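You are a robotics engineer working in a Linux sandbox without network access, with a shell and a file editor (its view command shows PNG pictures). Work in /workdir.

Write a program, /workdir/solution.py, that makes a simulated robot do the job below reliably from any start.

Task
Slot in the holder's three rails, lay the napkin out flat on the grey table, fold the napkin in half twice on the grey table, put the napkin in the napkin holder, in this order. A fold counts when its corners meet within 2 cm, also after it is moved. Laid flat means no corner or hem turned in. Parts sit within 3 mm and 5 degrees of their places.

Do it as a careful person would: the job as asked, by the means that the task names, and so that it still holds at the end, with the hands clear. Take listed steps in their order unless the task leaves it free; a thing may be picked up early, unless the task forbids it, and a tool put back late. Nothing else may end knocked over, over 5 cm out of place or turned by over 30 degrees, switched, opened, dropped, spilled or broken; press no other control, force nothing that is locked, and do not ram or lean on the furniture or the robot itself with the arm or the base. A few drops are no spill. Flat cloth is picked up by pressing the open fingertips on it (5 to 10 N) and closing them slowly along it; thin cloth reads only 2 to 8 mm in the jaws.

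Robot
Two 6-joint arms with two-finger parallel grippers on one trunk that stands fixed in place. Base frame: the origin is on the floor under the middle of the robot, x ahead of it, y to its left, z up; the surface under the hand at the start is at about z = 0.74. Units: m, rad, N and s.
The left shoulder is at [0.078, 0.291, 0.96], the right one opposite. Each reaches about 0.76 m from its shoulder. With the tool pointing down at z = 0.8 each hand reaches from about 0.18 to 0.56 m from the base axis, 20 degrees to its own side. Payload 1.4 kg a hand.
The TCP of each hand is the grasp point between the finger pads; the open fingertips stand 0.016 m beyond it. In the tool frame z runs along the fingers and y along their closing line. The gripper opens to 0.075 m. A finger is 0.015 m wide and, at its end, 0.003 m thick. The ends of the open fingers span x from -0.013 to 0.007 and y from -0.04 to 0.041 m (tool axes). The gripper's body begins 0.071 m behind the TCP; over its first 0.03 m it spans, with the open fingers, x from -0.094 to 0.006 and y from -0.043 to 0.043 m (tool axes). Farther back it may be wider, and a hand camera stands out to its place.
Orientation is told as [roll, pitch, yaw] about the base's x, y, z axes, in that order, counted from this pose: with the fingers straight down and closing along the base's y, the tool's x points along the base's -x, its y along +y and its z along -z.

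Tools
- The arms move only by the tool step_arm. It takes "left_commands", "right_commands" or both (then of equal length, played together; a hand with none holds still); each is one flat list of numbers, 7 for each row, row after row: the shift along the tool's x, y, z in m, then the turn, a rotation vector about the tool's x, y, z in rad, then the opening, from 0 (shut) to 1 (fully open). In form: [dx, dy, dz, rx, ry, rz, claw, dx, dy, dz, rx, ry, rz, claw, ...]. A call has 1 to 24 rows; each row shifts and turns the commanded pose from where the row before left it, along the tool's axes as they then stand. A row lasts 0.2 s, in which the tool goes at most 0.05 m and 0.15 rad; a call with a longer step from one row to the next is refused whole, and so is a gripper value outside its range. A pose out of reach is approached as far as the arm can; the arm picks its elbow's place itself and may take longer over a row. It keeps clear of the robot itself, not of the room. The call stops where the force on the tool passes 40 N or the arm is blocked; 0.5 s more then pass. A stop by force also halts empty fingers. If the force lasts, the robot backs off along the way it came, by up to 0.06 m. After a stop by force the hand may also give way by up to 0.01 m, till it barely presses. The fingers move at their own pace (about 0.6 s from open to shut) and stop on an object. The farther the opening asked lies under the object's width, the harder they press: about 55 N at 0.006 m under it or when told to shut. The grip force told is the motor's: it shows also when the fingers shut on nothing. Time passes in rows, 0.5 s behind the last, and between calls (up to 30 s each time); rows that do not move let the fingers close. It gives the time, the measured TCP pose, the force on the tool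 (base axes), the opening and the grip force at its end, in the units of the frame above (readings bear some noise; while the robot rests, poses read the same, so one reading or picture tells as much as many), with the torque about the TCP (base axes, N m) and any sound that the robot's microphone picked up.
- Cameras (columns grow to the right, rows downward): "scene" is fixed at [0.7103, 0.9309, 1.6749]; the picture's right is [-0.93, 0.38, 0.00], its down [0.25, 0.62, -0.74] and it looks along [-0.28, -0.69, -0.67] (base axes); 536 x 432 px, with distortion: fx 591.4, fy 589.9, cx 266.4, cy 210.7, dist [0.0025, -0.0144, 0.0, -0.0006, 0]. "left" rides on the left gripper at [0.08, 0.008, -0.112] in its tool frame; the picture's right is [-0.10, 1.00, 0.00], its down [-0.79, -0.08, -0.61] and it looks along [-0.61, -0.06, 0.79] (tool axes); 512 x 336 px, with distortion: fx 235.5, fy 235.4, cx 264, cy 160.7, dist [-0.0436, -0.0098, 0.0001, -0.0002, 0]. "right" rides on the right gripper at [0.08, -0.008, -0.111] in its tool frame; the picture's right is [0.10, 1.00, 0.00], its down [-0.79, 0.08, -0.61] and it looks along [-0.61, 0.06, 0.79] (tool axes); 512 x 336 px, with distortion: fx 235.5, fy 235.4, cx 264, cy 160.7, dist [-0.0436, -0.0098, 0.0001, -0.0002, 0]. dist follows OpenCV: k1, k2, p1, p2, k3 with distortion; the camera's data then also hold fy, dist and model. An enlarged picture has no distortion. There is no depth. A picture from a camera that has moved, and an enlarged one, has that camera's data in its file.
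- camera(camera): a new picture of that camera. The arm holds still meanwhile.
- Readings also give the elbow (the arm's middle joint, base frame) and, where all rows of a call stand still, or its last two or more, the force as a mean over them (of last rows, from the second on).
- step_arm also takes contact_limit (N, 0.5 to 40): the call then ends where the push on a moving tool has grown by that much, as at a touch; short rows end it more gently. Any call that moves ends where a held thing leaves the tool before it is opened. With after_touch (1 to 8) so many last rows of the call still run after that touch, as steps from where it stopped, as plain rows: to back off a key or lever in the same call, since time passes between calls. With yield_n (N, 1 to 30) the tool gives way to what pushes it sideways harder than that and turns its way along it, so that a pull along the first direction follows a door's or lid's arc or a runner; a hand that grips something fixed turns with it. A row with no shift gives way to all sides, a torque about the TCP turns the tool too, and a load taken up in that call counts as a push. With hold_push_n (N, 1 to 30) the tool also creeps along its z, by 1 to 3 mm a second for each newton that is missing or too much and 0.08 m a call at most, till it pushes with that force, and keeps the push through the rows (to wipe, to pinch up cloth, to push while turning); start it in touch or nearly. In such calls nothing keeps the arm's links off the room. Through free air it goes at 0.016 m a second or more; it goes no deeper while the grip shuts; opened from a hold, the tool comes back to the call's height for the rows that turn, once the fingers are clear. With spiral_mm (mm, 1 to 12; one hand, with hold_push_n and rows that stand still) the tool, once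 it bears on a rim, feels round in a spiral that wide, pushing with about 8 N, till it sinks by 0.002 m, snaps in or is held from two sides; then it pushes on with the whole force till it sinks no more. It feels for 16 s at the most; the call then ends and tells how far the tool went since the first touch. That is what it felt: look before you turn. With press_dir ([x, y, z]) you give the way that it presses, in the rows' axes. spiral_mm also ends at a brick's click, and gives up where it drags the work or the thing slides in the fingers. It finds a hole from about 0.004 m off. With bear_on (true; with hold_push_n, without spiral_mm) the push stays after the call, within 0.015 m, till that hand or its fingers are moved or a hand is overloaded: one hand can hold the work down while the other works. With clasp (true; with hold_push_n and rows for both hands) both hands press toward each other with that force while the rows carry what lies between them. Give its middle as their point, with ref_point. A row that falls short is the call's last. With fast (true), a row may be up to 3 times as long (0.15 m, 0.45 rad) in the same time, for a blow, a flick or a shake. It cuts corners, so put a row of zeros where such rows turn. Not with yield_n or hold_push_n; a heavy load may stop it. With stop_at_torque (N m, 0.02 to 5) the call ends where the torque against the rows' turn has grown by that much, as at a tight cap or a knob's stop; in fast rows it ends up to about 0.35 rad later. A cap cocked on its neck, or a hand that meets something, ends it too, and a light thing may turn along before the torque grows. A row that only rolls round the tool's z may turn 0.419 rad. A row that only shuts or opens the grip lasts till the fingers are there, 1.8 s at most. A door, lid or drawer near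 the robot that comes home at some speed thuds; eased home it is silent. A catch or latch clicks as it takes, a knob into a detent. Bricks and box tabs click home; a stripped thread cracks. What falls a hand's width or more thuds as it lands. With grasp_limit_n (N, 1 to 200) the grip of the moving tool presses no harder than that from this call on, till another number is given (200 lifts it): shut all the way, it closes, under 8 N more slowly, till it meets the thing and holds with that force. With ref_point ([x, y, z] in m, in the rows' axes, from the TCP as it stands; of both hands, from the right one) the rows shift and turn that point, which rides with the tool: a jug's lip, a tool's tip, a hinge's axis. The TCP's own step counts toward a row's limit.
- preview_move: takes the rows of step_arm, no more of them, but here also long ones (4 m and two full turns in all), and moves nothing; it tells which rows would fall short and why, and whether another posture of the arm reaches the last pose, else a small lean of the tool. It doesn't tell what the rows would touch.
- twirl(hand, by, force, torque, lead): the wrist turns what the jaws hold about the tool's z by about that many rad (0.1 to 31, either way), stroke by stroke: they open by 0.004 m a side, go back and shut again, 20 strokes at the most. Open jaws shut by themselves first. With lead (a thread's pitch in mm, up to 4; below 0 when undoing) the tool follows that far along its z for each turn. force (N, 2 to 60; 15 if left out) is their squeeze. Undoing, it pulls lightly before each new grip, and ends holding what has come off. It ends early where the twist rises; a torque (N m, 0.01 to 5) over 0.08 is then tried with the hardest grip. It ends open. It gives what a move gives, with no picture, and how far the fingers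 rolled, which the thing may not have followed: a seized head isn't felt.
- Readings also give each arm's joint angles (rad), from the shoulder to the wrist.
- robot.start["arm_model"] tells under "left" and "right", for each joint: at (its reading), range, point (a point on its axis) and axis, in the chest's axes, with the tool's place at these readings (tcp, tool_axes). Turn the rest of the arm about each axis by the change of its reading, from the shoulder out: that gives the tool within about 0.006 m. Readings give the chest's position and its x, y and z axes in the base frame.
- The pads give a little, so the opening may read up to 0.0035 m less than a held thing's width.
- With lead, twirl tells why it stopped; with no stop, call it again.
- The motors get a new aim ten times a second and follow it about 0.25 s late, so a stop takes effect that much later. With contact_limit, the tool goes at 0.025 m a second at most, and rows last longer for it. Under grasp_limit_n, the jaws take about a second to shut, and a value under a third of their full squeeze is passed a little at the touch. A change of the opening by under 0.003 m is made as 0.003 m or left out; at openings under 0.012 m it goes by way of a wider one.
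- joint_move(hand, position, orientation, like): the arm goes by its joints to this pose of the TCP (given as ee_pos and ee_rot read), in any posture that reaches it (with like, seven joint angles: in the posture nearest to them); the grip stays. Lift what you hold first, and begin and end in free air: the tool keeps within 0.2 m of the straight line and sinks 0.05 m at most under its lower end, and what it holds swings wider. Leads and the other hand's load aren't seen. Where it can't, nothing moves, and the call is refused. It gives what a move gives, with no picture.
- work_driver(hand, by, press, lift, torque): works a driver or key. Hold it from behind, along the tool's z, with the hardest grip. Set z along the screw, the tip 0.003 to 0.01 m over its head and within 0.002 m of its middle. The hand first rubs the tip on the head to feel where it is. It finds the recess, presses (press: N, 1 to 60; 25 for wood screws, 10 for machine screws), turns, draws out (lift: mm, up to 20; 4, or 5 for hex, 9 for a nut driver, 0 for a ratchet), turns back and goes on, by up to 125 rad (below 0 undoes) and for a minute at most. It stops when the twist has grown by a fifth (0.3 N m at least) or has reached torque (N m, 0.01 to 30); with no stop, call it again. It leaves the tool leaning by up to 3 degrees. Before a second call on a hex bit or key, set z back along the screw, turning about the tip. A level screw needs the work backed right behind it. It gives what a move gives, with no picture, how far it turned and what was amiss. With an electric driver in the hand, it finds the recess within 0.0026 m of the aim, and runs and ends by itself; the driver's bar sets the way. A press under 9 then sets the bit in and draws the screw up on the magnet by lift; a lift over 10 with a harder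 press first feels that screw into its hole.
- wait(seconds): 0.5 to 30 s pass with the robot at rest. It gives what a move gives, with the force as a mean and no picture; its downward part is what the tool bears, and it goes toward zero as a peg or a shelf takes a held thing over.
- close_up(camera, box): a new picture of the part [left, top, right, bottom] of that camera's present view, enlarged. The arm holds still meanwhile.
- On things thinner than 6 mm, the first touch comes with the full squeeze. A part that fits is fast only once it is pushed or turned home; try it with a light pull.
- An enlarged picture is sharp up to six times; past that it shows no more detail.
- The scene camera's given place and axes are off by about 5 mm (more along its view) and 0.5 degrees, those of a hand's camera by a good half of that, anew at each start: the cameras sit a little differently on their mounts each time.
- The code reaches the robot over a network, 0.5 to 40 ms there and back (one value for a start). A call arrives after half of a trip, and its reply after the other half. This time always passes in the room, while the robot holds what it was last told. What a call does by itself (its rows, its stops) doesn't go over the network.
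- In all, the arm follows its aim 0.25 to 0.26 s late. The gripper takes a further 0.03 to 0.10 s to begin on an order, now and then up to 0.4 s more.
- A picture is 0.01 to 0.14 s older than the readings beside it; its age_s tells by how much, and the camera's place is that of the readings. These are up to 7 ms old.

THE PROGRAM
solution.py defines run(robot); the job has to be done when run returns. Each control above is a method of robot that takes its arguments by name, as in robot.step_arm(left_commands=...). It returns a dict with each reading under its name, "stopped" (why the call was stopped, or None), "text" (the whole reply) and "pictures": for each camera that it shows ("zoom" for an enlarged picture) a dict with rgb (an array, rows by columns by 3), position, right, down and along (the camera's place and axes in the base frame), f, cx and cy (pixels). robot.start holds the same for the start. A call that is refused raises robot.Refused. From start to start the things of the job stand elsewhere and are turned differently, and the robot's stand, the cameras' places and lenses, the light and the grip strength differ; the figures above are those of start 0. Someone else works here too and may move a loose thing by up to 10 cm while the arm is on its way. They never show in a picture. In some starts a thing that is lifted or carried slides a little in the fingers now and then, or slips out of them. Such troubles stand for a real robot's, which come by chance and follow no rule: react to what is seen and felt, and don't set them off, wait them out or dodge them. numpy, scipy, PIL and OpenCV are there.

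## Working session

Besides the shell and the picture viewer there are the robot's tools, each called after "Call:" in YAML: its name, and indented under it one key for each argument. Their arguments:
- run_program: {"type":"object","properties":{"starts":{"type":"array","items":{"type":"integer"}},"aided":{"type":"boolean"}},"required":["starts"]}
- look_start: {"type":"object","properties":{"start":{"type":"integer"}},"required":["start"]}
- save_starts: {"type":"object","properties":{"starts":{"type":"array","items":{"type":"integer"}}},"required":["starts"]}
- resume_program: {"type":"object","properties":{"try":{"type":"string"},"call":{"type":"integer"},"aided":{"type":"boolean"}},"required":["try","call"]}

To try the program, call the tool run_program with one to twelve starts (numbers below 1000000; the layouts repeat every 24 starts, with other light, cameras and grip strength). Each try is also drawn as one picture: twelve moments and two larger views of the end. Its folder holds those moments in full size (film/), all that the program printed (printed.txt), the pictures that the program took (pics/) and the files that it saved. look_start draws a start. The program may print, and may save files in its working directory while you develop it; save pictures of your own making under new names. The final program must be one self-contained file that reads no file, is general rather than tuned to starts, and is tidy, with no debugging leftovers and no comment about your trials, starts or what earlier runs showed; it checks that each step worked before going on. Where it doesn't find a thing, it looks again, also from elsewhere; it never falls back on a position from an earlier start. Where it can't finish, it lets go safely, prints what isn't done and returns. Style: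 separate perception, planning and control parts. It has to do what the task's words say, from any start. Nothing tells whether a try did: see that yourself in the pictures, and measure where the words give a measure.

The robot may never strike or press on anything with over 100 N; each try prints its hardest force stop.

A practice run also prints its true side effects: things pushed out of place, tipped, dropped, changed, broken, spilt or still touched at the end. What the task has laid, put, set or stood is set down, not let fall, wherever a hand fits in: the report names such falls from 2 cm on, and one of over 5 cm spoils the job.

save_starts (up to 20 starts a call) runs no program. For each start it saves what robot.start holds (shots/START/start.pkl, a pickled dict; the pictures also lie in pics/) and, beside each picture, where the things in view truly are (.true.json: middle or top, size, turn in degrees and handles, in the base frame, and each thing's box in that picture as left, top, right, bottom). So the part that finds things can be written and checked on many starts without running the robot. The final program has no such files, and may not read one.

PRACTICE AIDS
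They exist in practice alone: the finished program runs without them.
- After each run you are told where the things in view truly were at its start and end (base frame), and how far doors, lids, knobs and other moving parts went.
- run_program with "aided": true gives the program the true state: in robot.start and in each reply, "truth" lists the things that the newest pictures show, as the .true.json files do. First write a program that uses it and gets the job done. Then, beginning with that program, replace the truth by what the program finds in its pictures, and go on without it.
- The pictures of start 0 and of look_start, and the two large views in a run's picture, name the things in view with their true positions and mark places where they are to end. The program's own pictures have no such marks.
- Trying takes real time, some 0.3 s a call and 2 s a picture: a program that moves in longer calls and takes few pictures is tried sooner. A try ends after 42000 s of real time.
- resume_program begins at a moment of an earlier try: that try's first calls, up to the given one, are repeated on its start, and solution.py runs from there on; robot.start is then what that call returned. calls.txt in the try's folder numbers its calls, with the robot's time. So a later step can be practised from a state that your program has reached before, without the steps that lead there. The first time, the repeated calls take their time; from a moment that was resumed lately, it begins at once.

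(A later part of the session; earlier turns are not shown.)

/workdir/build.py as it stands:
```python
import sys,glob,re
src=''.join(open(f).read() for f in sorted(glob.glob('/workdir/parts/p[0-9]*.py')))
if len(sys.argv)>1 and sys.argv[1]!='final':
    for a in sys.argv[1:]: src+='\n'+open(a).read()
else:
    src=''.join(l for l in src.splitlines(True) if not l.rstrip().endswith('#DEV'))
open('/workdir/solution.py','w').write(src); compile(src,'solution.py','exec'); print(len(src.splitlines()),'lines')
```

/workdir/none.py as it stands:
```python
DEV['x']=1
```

```bash
cd /workdir && wc -l parts/* && python build.py none.py && cat parts/p78*
```

```text
    18 parts/base0.py
    93 parts/dev.py
    35 parts/p00_head.py
    70 parts/p05_dev.py
    95 parts/p10_geometry.py
   192 parts/p20_view.py
   103 parts/p22_holder.py
    93 parts/p24_calibration.py
   116 parts/p26_rails.py
   114 parts/p30_napkin.py
    76 parts/p32_sheet.py
    21 parts/p34_hems.py
   108 parts/p40_kin.py
   132 parts/p42_poses.py
   223 parts/p44_grips.py
   112 parts/p45_folds.py
   103 parts/p46_slots.py
   246 parts/p60_control.py
   185 parts/p70_job.py
   155 parts/p72_cloth.py
   206 parts/p74_spread.py
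   238 parts/p76_rails.py
   272 parts/p78_fold.py
    47 parts/p90_run.py
  3053 total
2944 lines


class Folder:
    """Folds the napkin in half twice, and puts it in the holder. Each step gives the sheet that it leaves, or None."""

    RIDGE_OPENING, INSET = 0.045, 0.018

    def __init__(self, bench):
        self.bench, self.rig, self.hands = bench, bench.rig, ClothHands(bench)
        self.crease, self.holds = None, {}

    def find_corner(self, arm, sheet, corner, hover, z=TABLE_Z + 0.001):
        """The frame of one of the sheet's corners, as the camera sees it from close by. None if it is not there."""
        self.bench.travel({arm: hover}, JAW_TRAVEL)
        DEV['tag'] = 'corner'  #DEV
        points = sheet.outline_in(Sight(self.rig.look(arm.name), z))
        points = points[np.linalg.norm(points - sheet.at(*corner), axis=1) < 0.1]
        seen = sheet.fitted(points, 1e-4) if len(points) > 70 else None
        if seen: log('  corner', arm.name, corner, len(points), ((seen.at(*corner) - sheet.at(*corner)) @ sheet.frame.R * 1000).round(1), round(seen.frame.yaw - sheet.frame.yaw, 3))  #DEV
        if seen is None or np.linalg.norm((points - seen.at(*corner))[:, :2], axis=1).min() > 0.015:
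            return None
        return Pose(seen.at(*corner), seen.frame.R)

    def bring_to(self, sheet, place, slack, turn):
        """Slides the sheet to a place, if it lies farther from it than slack or is turned by more than turn."""
        for _ in range(6):
            if sheet is None or norm(sheet.frame.p - place.p) < slack and abs(wrap(sheet.frame.yaw - place.yaw)) < turn:
                return sheet
            step = flat_pose(place.p, sheet.frame.yaw + np.clip(wrap(place.yaw - sheet.frame.yaw), -1.2, 1.2))
            spots = [sheet.frame.p] + sorted((sheet.at(u, v) for u in (-0.4, 0.4) for v in (-0.4, 0.4)), key=lambda spot: norm(spot - place.p))
            if not self.hands.slide(spots, step @ sheet.frame.inverse()):
                return None
            sheet = self.bench.check_sheet(step, sheet.half)
        return None

    def find_middle(self, arm, sheet, pose):
        """Where the middle line ends on this arm's side: it looks at both corners, with the hand standing as in pose.

        The sheet's x runs across the middle line. Gives None if it sees neither corner."""
        side = np.sign((sheet.frame.inverse() @ pose.p)[1])
        seen = self.bench.look_over(arm, sheet, tool_yaw(pose), TABLE_Z + 0.002)
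        if seen is None:
            return None
        for run in (0.13, 0.1, 0.07, 0.04, 0.0):
            raised = carry_pose(pose @ FINGERTIP + (0.1 - 0.3 * run) * UP, tool_yaw(pose), np.clip(pose.R[:, 2] @ direction(tool_yaw(pose)), -0.3, 0.3))
            hovers = {end: arm.chain.solve(raised.shifted(end * run * sheet.frame.R[:, 0]))[0] for end in (-1, 1)}
            if all(arm.chain.off_stand(q) > 0.035 for q in hovers.values()):
                break
        corners = {end: self.find_corner(arm, seen, (end, side), arm.chain.forward(q)) for end, q in hovers.items()}
        found = [corner.p - end * HALF_SIDE * seen.frame.R[:, 0] for end, corner in corners.items() if corner is not None]
        return np.mean(found, axis=0) if found else None

    def lay(self, crease):
        """Lifts the pinched line and draws it down to its place. The right hand lets go of it. Tells whether the left one keeps it."""
        rig, right = self.rig, self.rig.right
        paths = [crease.path(arm) for arm in self.bench.arms]
        for speed, *parts in zip((0.02, 0.015), *paths):
            rig.move(*[dict(zip(self.bench.arms, map(Way, poses))) for poses in zip(*parts)], speed=speed)
            if len(self.hands.holding()) < 2:
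                return False
        rig.settle(self.bench.arms, 0.003)
        zoom(rig, 'z-laid', crease.end @ [0.08, 0, 0]); log('  widths', [a.width for a in self.bench.arms])  #DEV
        rig.move({right: Way(opening=0.018)}, *[{right: Way(crease.station(right, *where))} for where in
                                                ((-0.007, 0.012), (-0.025, 0.02, 0.2), (-0.02, 0.08, 0.1))], speed=0.012)
        return bool(self.hands.holding())

    def hover_over_hems(self, poses):
        """Hovers over these pinches. Gives for each arm how far the hems lie from it along the jaws, or None."""
        self.bench.travel({arm: hovering(pose) for arm, pose in poses.items()}, self.RIDGE_OPENING)
        DEV['tag'] = 'hems'  #DEV
        return {arm: hems_beside(Sight(self.rig.look(arm.name)), flat_pose(pose @ FINGERTIP - 0.02 * arm.side * LEFT, heading(pose.R[:, 1])))
                for arm, pose in poses.items()}

    def pinch_ridge(self, poses):
        """Pinches up the middle line at these poses. Tells whether both hands hold it.

        A pinch that fails may drag the cloth along, so the next one follows the hems."""
        flat, aims = self.hover_over_hems(poses), poses
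        for tilt in (0.0, 0.0, 0.015, -0.015):
            empty = self.hands.pinch({arm: tilted(pose, tilt) for arm, pose in aims.items()}, self.RIDGE_OPENING, within=0.0025)
            if not empty:
                return True
            aims = {}
            for arm, ends in self.hover_over_hems({arm: poses[arm] for arm in empty}).items():
                drawn = np.zeros(2) if ends is None or flat[arm] is None else ends - flat[arm]
                most = min(np.abs(drawn).max(), 0.025)
                log('  drawn', arm.name, (drawn * 1000).round()); napkin_truth('hems')  #DEV
                aims[arm] = poses[arm].shifted(np.clip(drawn.sum(), -most, most) * poses[arm].R[:, 1])
        for arm in self.hands.holding():
            self.hands.unpinch([arm], self.RIDGE_OPENING)
        return False

    def halve(self, sheet):
        """Pinches up the middle line, lifts that, and lays both halves down behind it."""
        bench, rig = self.bench, self.rig
        place, poses = half_place(bench.holder), {}
        for arm in bench.arms:
            inset = -self.INSET * arm.side * sheet.frame.R[:, 1]
            outside = pinch_pose(arm, sheet.at(0, arm.side) + inset, heading(inset), 0.0, bench.holder)[0]
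            bench.rest([rig.other(arm)])
            middle = None if outside is None else self.find_middle(arm, sheet, outside)
            if middle is None:
                return None
            poses[arm] = pinch_pose(arm, middle + inset, sheet.frame.yaw - np.pi / 2, 0.0, bench.holder, 0.25 - 0.05 * arm.side)[0]
        log('FOLD', {a.name: p and (p @ FINGERTIP).round(3).tolist() + [round(tool_yaw(p), 2), round(float(np.arccos(-p.R[2, 2])), 2)] for a, p in poses.items()})  #DEV
        if None in poses.values() or not self.pinch_ridge(poses):
            return None
        zoom(rig, 'z-pinched', sheet.frame.p)  #DEV
        self.crease = CreasePoses(*bench.arms, place)
        return Sheet(place, HALVED) if self.lay(self.crease) else None

    def hand_over(self, sheet, crease):
        """The left hand lays its end of the crease on a finger of the right one, which runs up to that end and takes it.

        Gives the frame of the sheet's near open corner as each arm has it, or None."""
        rig, (left, right) = self.rig, self.bench.arms
        own = Pose(sheet.at(-1, 1), sheet.frame.R)

        def under(x, back=0.0, z=0.008, opening=0.04):
            return own @ HemPoses.holding([x, HemPoses.HOLD[1] - back, z], 0.0, opening).turned(3 * (x - 0.035) * UP, [x, HemPoses.HOLD[1], z])

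        rig.go(left, crease.station(left, 0.002, 0.035, -0.4), speed=0.012, settle=0.004)
        self.bench.travel({right: under(0.085, 0.06, 0.05)}, 0.04)
        DEV['tag'] = 'before'; rig.look('right'); hem_shot(rig, {left: own}, 'before')  #DEV
        rig.go(right, under(0.08, 0.04), speed=0.02, settle=0.003)
        rig.go(right, under(0.08), speed=0.012, free=False)
        rig.move({left: Way(crease.station(left, 0.0, 0.028, -0.3))}, {left: Way(opening=0.018)},
                 *[{left: Way(crease.station(left, *where, -0.4).shifted(-out * own.R[:, 0]))} for out, *where in
                   ((0.0, -0.004, 0.028), (0.0, -0.018, 0.034), (0.03, -0.015, 0.08), (0.03, 0.06, 0.09))], speed=0.012, free=False)
        rig.go(right, under(HemPoses.HOLD[0]), speed=0.012, free=False, settle=0.004)
        DEV['tag'] = 'trace'  #DEV
        end = outer_corner(rig.look("right"), own @ Pose(-HALF_SIDE * LEFT), -1, 0.018, 0.06)
        end = -0.012 if end is None else np.clip(end[0], -0.03, 0.01)
        log('  depth right', end)  #DEV
        x = HemPoses.HOLD[0] + min(end, 0.0)
        rig.move({right: Way(under(x))}, {right: Way(under(x, opening=0.0), 0.0)}, {right: Way()}, speed=0.009, free=False)
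        self.holds[right] = np.array([x - end, 0.03, 0.0])
        corner = self.find_corner(left, sheet, (-1, 1), own @ carry_pose([0.02, -0.03, 0.08], -0.9), TABLE_Z + 0.002)
        return {left: Pose(corner.p, own.R), right: own @ Pose(end * AHEAD)} if corner is not None and self.hands.holding() else None

    def take_hem(self, frames):
        """Lifts the end of the crease, and takes the hem's corner with the left hand. Tells whether both hands hold."""
        rig, (left, right), grip = self.rig, self.bench.arms, HemPoses.GRIP

        def tracing(tip, roll=0.0, opening=JAW_TRAVEL):
            return {left: Way(frames[left] @ HemPoses.tracing(tip, roll, opening), opening)}

        def lifting(height, raised):
            return {right: Way(frames[right] @ HemPoses.holding([self.holds[right][0], HemPoses.HOLD[1] + 0.004, height], raised))}

        rig.move(tracing([-0.025, -0.05, 0.06], 0.3) | lifting(0.045, 1.0), tracing([-0.022, -0.118, 0.03], 0.4),
                 tracing([-0.02, -0.122, 0.014], 0.4), speed=0.02, settle=0.003)
        hem_shot(rig, frames, 'ready'); rig.look('left')  #DEV
        rig.move(tracing([0.03, -0.122, 0.012], 0.35), tracing([0.032, -0.085, 0.013], 0.2), tracing(grip) | lifting(0.03, 0.6), speed=0.012, free=False)
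        hem_shot(rig, frames, 'at'); rig.look('left')  #DEV
        self.holds[left] = at_height(grip, 0.0)
        rig.move(tracing(grip + 0.003 * UP, 0.0, 0.0), {left: Way()}, speed=0.009, free=False)
        hem_shot(rig, frames, 'aside')  #DEV
        return len(self.hands.holding()) == 2

    def follow(self, turn, stations, speed):
        """Takes the held hem through these stations. Tells whether both hands keep it."""
        self.rig.move(*[{arm: Way(turn.pose(arm, *station)) for arm in self.bench.arms} for station in stations], speed=speed, free=False)
        hem_shot(self.rig, turn.corners, f'at{stations[-1][1]}')  #DEV
        return len(self.hands.holding()) == 2

    def hang(self, turn):
        """Lifts the sheet by the held hem, and levels that till the sheet hangs straight. Tells whether both hands keep it."""
        right, stations = self.rig.right, HemTurn.RISE
        for _ in range(4):
            if not self.follow(turn, stations, 0.02):
                return False
            self.rig.settle(self.bench.arms, 0.003)
            low = outer_corner(self.rig.look("right"), turn.corners[right] @ Pose(-0.09 * AHEAD), -1, 0.03, 0.1)
            log('  hang', low, turn.slope)  #DEV
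            if low is None or abs(low[1]) < 0.012:
                break
            turn.slope, stations = turn.slope - 0.55 * low[1], stations[-1:]
        return True

    def turn_hem(self, frames):
        """Hangs the sheet up, lays its free half down, and brings the held half back over that.

        Each hand aims at the corner that it sees under its own. Gives the quarter's place, or None if a hand lost the hem."""
        rig, arms = self.rig, self.bench.arms
        turn = HemTurn(frames[rig.right], self.holds)
        if not self.hang(turn):
            return None
        for speed, stations, reach in HemTurn.DOWN:
            if not self.follow(turn, stations, speed):
                return None
            if reach:
                turn.aim({arm: outer_corner(rig.look(arm.name), turn.corners[arm], arm.side, 0.002, reach) for arm in arms})
        rig.settle(arms, 0.003)
        hem_shot(rig, turn.corners, 'land')  #DEV
        rig.move({arm: Way(turn.leaving(arm, 0.0, JAW_TRAVEL), JAW_TRAVEL) for arm in arms}, speed=0.009, free=False)
        rig.move({arm: Way(turn.leaving(arm, 0.06, 0.04), 0.04) for arm in arms}, speed=0.012, free=False)
        self.hands.withdraw(arms)
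        hem_shot(rig, turn.corners, 'left')  #DEV
        return turn.place

    def quarter(self, sheet):
        """Brings the near end of the halved napkin onto the far one. The quarter's x points from its last crease to its hems."""
        frames = self.hand_over(sheet, self.crease)
        place = self.turn_hem(frames) if frames and self.take_hem(frames) else None
        if place: self.bench.rest([self.rig.right]); stack_shot(self.bench, place @ [.072, -.072, .005], place.p, -1.1, 'table')  #DEV
        return place and self.bench.check_sheet(place, QUARTERED)

    def scoop(self, crease):
        """Takes a crease, whose x points into the cloth, by its faces with the left hand. Tells whether that holds it.

        One finger rests on the table like a dustpan, and the right hand slides the napkin up it. That rolls the crease over,
        so the finger runs along under it before the jaws shut."""
        rig, (left, right), inward, press = self.rig, self.bench.arms, crease.R[:, 0], -6.0 * UP

        def pan(y, z, opening=0.04, x=-0.011):
            return crease @ scoop_pose([x, y, z], 0.0, np.pi, opening)

        end = pinch_pose(right, crease @ [0.04, 0.02, 0.0], crease.yaw + np.pi, 1.1, self.bench.holder, 0.4)[0]
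        if end is None:
            return False
        begin = end.shifted(0.04 * inward)
        self.bench.travel({left: pan(0.04, 0.07, x=-0.025), right: hovering(begin)}, 0.04)
        rig.move({left: Way(pan(0.04, 0.012)), right: Way(begin.shifted(0.015 * UP), 0.06)}, speed=0.025, settle=0.003)
        self.hands.rock(self.hands.touch_down({right: begin}))
        rig.go(left, pan(0.04, -0.004), push=-4.0 * UP, speed=0.006, free=False)
        rig.go(right, right.goal.shifted(-0.05 * inward), push=press, speed=0.008, free=False)
        rig.move({left: Way(pan(0.04, 0.01)), right: Way(right.pose, push=press)}, {left: Way(pan(-0.025, 0.01))}, speed=0.009, free=False)
        DEV['tag'] = 'under'; rig.look("left"); hem_shot(rig, {left: crease}, 'under')  #DEV
        rig.move({left: Way(pan(0.0, 0.01))}, {left: Way(pan(0.0, 0.012, 0.0), 0.0)}, {left: Way()}, speed=0.009, free=False)
        log('  scooped', left.width)  #DEV
        self.hands.withdraw([right] if self.hands.holding() else [left, right])
        return bool(self.hands.holding())

    def tow_in(self, arm):
        """Draws the held crease over the right rail, and lays it down before the left one."""
        inside = self.bench.holder @ flat_pose([0.0, 0.0, BASE_TOP], -np.pi / 2)

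        def station(x, z, lean, opening=0.0):
            return {arm: Way(inside @ scoop_pose([x, -0.009, z], 0.0, np.pi, opening, lean), opening)}

        self.rig.move(station(0.2, 0.066, 0.85), speed=0.015); zoom(self.rig, 'z-tow', inside @ [.25, 0, 0])  #DEV
        self.rig.move(station(0.2, 0.066, 0.85), station(0.11, 0.066, 0.7), station(0.05, 0.06, 0.6), station(-0.04, 0.028, 0.6),
                      station(-0.052, 0.014, 0.55), speed=0.015, settle=0.003)
        zoom(self.rig, 'z-laid', inside.p)  #DEV
        self.rig.move(station(-0.068, 0.014, 0.3, 0.03), station(-0.085, 0.028, 0.1, 0.04), station(-0.085, 0.08, 0.1, 0.04), speed=0.012, free=False)

    def check_inside(self, arm):
        """The quarter as this arm's camera shows it, if it lies neatly between the rails; else None."""
        stack_shot(self.bench, self.bench.holder @ [-.072, -.072, .013], self.bench.holder.p, 0.3, 'holder')  #DEV
        view, holder = self.bench.look_at_holder(arm)
        inside = holder @ Pose(BASE_TOP * UP)
        DEV['tag'] = 'z-inside'  #DEV
        sheet = self.bench.sheet_in(self.rig.zoom(inside.p, BASE_HALF + 0.03, arm.name, view), inside, QUARTERED)
        zoom(self.rig, 'z-inside', inside.p, .15)  #DEV
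        return sheet if sheet is not None and sheet.is_neat(QUARTERED) and np.abs(inside.inverse() @ sheet.frame.p)[:2].max() < 0.03 else None

    def put_in_holder(self, sheet):
        """Turns the quarter's last crease to the holder, scoops it up and draws it in."""
        bench, arm = self.bench, self.rig.left
        for _ in range(4):
            bench.look_at_holder(arm)
            beside = flat_pose(bench.holder @ [-0.015, -0.35, 0.0], bench.holder.yaw - 1.5)
            sheet = self.bring_to(sheet, beside, 0.03, 0.15)
            if sheet is None:
                return None
            seen = bench.look_over(arm, sheet, -0.7, TABLE_Z + 0.008)
            if seen is not None and self.scoop(flat_pose(seen.at(-1, 0), seen.frame.yaw)):
                self.tow_in(arm)
                return self.check_inside(arm)
            sheet = bench.check_sheet(sheet.frame, QUARTERED)
        return None
```

```bash
cd /workdir && cat parts/p72* parts/p90* parts/p00*
```

```text
# =============================================================================
# The job: handling cloth
# =============================================================================

def tilted(pose, angle):
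    """The pose with one finger lowered and the other raised."""
    return pose.turned(angle * unit(np.cross(pose.R[:, 1], UP)), pose @ FINGERTIP)


class ClothHands:
    """Pinches, lifts and lays the napkin."""

    PRESS = 8.0
    HOLDS = 0.0006

    def __init__(self, bench):
        self.bench, self.rig = bench, bench.rig

    def holding(self):
        return [arm for arm in self.bench.arms if arm.opening == 0 and arm.width > self.HOLDS]

    def touch_down(self, poses):
        """Lowers the fingertips from just over the table onto it. Gives the poses at the height where they stand."""
        for depth in (0.006, 0.014):
            down = {arm: Way(pose.shifted(-depth * UP)) for arm, pose in poses.items()
                    if depth < 0.01 or arm.miss[2] > -0.003}
            if down and not self.rig.move(down, speed=0.006, free=False):
                break
        for arm in poses:
            arm.stay()
        return {arm: tip_pose(arm.tip, pose.R) for arm, pose in poses.items()}

    def rock(self, standing, on_table=()):
        """Presses the standing fingertips down, and rocks them till both bear."""
        self.rig.move(*[{arm: Way(tilted(pose, 0.01 * part), push=-self.PRESS * UP) for arm, pose in standing.items()}
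                        for part in (1.0, 1.1, -1.0, -1.1, 0.0, 0.1)], speed=0.05, free=False)
        for arm in standing:
            log('  pressed', arm.name, ((arm.tip - standing[arm] @ FINGERTIP) * 1000).round(1), 'tilt %.1f' % np.degrees(arm.pose.R[2, 1]))  #DEV
            if arm in on_table:
                self.bench.calibration.add_touch(arm, TABLE_Z + 0.001)
            arm.stay()
            arm.lead[:3] = 0.0

    def pinch(self, poses, opening, on_table=(), within=np.inf):
        """Presses the open fingertips on the cloth, within so much of their places, and shuts them. Gives the arms that hold none."""
        rig = self.rig
        if not rig.move({arm: Way(pose.shifted(0.015 * UP), opening) for arm, pose in poses.items()}, speed=0.025, settle=0.002):
            self.withdraw(poses)
            return list(poses)
        standing = self.touch_down(poses)
        slips = {arm: at_height(standing[arm].p - pose.p, 0.0) for arm, pose in poses.items()}
        log('  slips', {a.name: (s @ poses[a].R[:, 1] * 1000).round(1) for a, s in slips.items()})  #DEV
        if any(abs(slips[arm] @ pose.R[:, 1]) > within for arm, pose in poses.items()):
            rig.move({arm: Way(arm.goal.shifted(0.012 * UP)) for arm in poses}, speed=0.012)
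            rig.move({arm: Way(pose.shifted(0.015 * UP - slips[arm])) for arm, pose in poses.items()}, speed=0.025, settle=0.002)
            standing = self.touch_down({arm: pose.shifted(-slips[arm]) for arm, pose in poses.items()})
            log('  slips', {a.name: ((standing[a].p - p.p) @ p.R[:, 1] * 1000).round(1) for a, p in poses.items()})  #DEV
        self.rock(standing, on_table)
        ends = {arm: arm.goal for arm in poses}
        for press in self.PRESS * np.array([0.9, 0.4, 0.1, -0.1]):
            done = rig.move({arm: Way(end, 0.0, -press * UP) for arm, end in ends.items()},
                            *[{arm: Way(push=-(press - less) * UP) for arm in poses} for less in (0.4, 0.8)],
                            speed=0.009, free=False)
            if done and all(arm.squeeze > 30 or arm.width < self.HOLDS for arm in poses):
                break
        rig.move({arm: Way(arm.goal.shifted(0.012 * UP)) for arm in poses}, speed=0.012)
        peep(rig, 'shut', poses)  #DEV
        log('  widths', {a.name: a.width for a in poses}, opening)  #DEV
        return [arm for arm in poses if arm not in self.holding()]

    def unpinch(self, arms, opening):
        """Undoes a pinch: the fingertips press the cloth flat again as they open."""
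        self.rig.move({arm: Way(arm.goal.shifted(-0.012 * UP), push=-4.0 * UP) for arm in arms},
                      {arm: Way(opening=opening, push=-4.2 * UP) for arm in arms}, speed=0.009, free=False)
        self.withdraw(arms)

    def withdraw(self, arms):
        for arm in arms:
            arm.stay()
        self.rig.move({arm: Way(arm.goal.shifted(0.015 * UP)) for arm in arms},
                      {arm: Way(backed_off(arm.goal.shifted(0.04 * UP), 0.04)) for arm in arms}, speed=0.025)

    def let_go(self, arms, opening=0.04):
        self.rig.move({arm: Way(arm.goal.shifted(0.001 * UP), opening) for arm in arms},
                      *[{arm: Way(arm.goal.shifted(rise * UP)) for arm in arms} for rise in (0.002, 0.004)], speed=0.025)
        self.withdraw(arms)

    def put_down(self):
        """Lowers what the hands still hold to the table, and lets go of it."""
        arms = self.holding()
        if arms:
            drop = min(arm.tip[2] - TABLE_Z - 0.01 - 0.02 * abs(arm.pose.R[2, 1]) for arm in arms)
            low = {arm: arm.goal.shifted(-drop * UP) for arm in arms}
            self.rig.move({arm: Way(pose) for arm, pose in low.items()}, speed=0.015, free=False)
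            self.rig.move({arm: Way(opening=0.04) for arm in arms}, {arm: Way(backed_off(arm.goal, 0.07)) for arm in arms}, speed=0.015, free=False)

    def bear_on(self, poses):
        self.rig.move({arm: Way(pose.shifted(0.015 * UP)) for arm, pose in poses.items()}, speed=0.025, settle=0.003)
        self.rock(self.touch_down(poses))

    def press_along(self, *strokes):
        """Presses the open fingertips on the cloth, and takes it along through strokes, each a list of poses for each arm.

        The hands go from one stroke to the next in turn, so that one of them always holds the cloth down."""
        for number, paths in enumerate(strokes):
            firsts = {arm: poses[0] for arm, poses in paths.items()}
            if number == 0:
                self.bench.travel({arm: hovering(pose) for arm, pose in firsts.items()}, 0.06)
                self.bear_on(firsts)
            else:
                for arm, pose in firsts.items():
                    self.rig.move({arm: Way(arm.goal.shifted(0.025 * UP))}, {arm: Way(pose.shifted(0.03 * UP))}, speed=0.025, free=False)
                    self.bear_on({arm: pose})
            slips = {arm: arm.tip - pose @ FINGERTIP for arm, pose in firsts.items()}
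            self.rig.move(*[{arm: Way(pose.shifted(slips[arm]), push=-6.0 * UP) for arm, pose in zip(paths, poses)}
                            for poses in list(zip(*paths.values()))[1:]], speed=0.012, free=False)
            if len(paths) > 1: zoom(self.rig, 'z-comb', [.37, -.13, .74], .25)  #DEV
            if len(strokes) > 1 and number == 0 and 'release' in DEV: self.withdraw(paths); self.rig.robot.wait(seconds=2); zoom(self.rig, 'z-comb-free', [.37, -.13, .74], .25)  #DEV
        self.withdraw(strokes[-1])

    def slide(self, spots, motion):
        """Slides the cloth by a motion, with one hand on one of these spots. Tells whether a hand could."""
        paths = plan_slide(self.bench.arms, spots, motion, self.bench.holder)
        log('SLIDE', paths and [(a.name, (p[0] @ FINGERTIP).round(3), (p[-1] @ FINGERTIP).round(3), round(motion.yaw, 2)) for a, p in paths.items()])  #DEV
        if paths:
            self.bench.rest([arm for arm in self.bench.arms if arm not in paths])
            self.press_along(paths)
        return bool(paths)

    @staticmethod
    def abreast(yaws, middle, across, span, tilt=0.0):
        """The leg that holds the hands so far apart about a middle; across points to the left hand.

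        tilt leans the fingers away from the robot. They lean toward each other as the span and the arms' reach need it."""
        leg = {}
        for arm, yaw in yaws.items():
            tip = middle + arm.side * span / 2 * across
            lean = np.clip(max(4 * (0.28 - span), 9 * (norm((tip - arm.chain.base)[:2]) - 0.485)), 0.0, 0.6)
            leg[arm] = Way(tip_pose(tip, rot(-tilt * across) @ tool_axes(yaw, -arm.side * lean * across)))
        return leg

    def stretch(self, yaws, middle, across, span, most):
        """Draws the hands apart till the cloth between them is taut. Gives that span."""
        left, right = self.rig.left, self.rig.right
        reached = (left.tip - right.tip) @ across
        while span < most and len(self.holding()) == 2:
            span, before = min(span + 0.015, most), reached
            self.rig.move(self.abreast(yaws, middle, across, span), speed=0.015, free=False)
            reached = (left.tip - right.tip) @ across
            log(f'  stretch {span:.3f} reached {reached:.3f}', left.width, right.width)  #DEV
            if reached < span - 0.014 or reached < min(span - 0.006, before + 0.008):
                return reached - 0.004
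        return span


# =============================================================================
# The job: from start to end
# =============================================================================

def stow_napkin(bench):
    """Lays the napkin flat, folds it twice and puts it in the holder. Starts over where a step goes wrong."""
    spreader, folder, misses = Spreader(bench), Folder(bench), 0
    for attempt in range(8):
        sheet = folder.halve(spreader.lay_flat(folded=attempt > 0, anew=misses == 2))
        misses = 0 if sheet else misses % 2 + 1
        log('FOLD1', bool(sheet)); sheet and checkpoint(bench, f'half_{DEV["calls"]}')  #DEV
        sheet = sheet and folder.quarter(sheet)
        if not misses: log('FOLD2', bool(sheet)); checkpoint(bench, f'quarter_{DEV["calls"]}', frame=sheet and (sheet.frame.p, sheet.frame.R))  #DEV
        if sheet and folder.put_in_holder(sheet):
            return
        if sheet: log('PUT False')  #DEV
        folder.hands.put_down()
    raise Halt("the napkin does not lie folded in the holder")


def stand_clear(bench):
    """Lowers what a hand still holds to the table, lets go of it, and takes both hands out of the way."""
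    ClothHands(bench).put_down()
    bench.rest(bench.arms)


def run(robot):
    robot = Counted(robot); DEV['limit'] = 2400; DEV['truth'] = robot.start.get('truth')  #DEV
    bench = Bench(robot)
    try:
        bench.find_holder()
        fitter = RailFitter(bench)
        fitter.fit_all()
        checkpoint(bench, 'rails')  #DEV
        stow_napkin(bench)
        if fitter.inspect():
            raise Halt("a rail no longer shows in its slot")
        log('DONE')  #DEV
    except KeyboardInterrupt: return log('watchdog')  #DEV
    except (Halt, robot.Refused) as trouble:
        log('HALT', trouble)  #DEV
        print(f"Not done: {trouble}.")
    else:
        print("Done: the rails are slotted in and the folded napkin lies in the holder.")
    stand_clear(bench)
"""Builds the napkin holder, spreads the napkin, folds it twice and puts it in the holder."""

import copy
import itertools

import cv2
import numpy as np
from scipy import ndimage
from scipy.spatial.transform import Rotation

HANDS = ("left", "right")
TABLE_Z, TABLE_BEFORE = 0.74, 0.29
NEAREST_X = 0.21
STAND_FRONT, STAND_Z, STAND_HALF = 0.16, 0.82, 0.03

# The holder, measured from the middle of its underside.
BASE_HALF, BASE_TOP = 0.127, 0.008
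MIRROR_HALF = 0.104
POST_AT, POST_HALF, POST_TOP = 0.115, 0.010, 0.038
CHEEK_TOP = 0.0275
PEARL_Z, PEARL_RADIUS = 0.0445, 0.007
PEARLS = np.array([[x, y, PEARL_Z] for x in (-POST_AT, POST_AT) for y in (-POST_AT, POST_AT)])

RAIL_LENGTH, RAIL_WIDTH, RAIL_HEIGHT = 0.208, 0.012, 0.024
RAIL_HALF = np.array([RAIL_LENGTH, RAIL_WIDTH, RAIL_HEIGHT]) / 2
LYING_HALF = RAIL_HALF[[0, 2, 1]]
DEBUG = {}  #DEV

JAW_TRAVEL = 0.075
FINGERTIP = np.array([-0.003, 0.0, 0.016])
FINGER_SHAPE = ((0.005, 0, 0.016), (0.005, 0.003, 0.016), (-0.010, 0, 0.016), (0.015, 0.016, -0.05),
                (0.017, 0.019, -0.069), (-0.05, 0, -0.069), (0.0, 0.019, -0.075))

NAPKIN_SIDE = 0.33
SPREAD, HALVED, QUARTERED = (NAPKIN_SIDE / np.array(parts) for parts in ((2, 2), (2, 4), (4, 4)))
```

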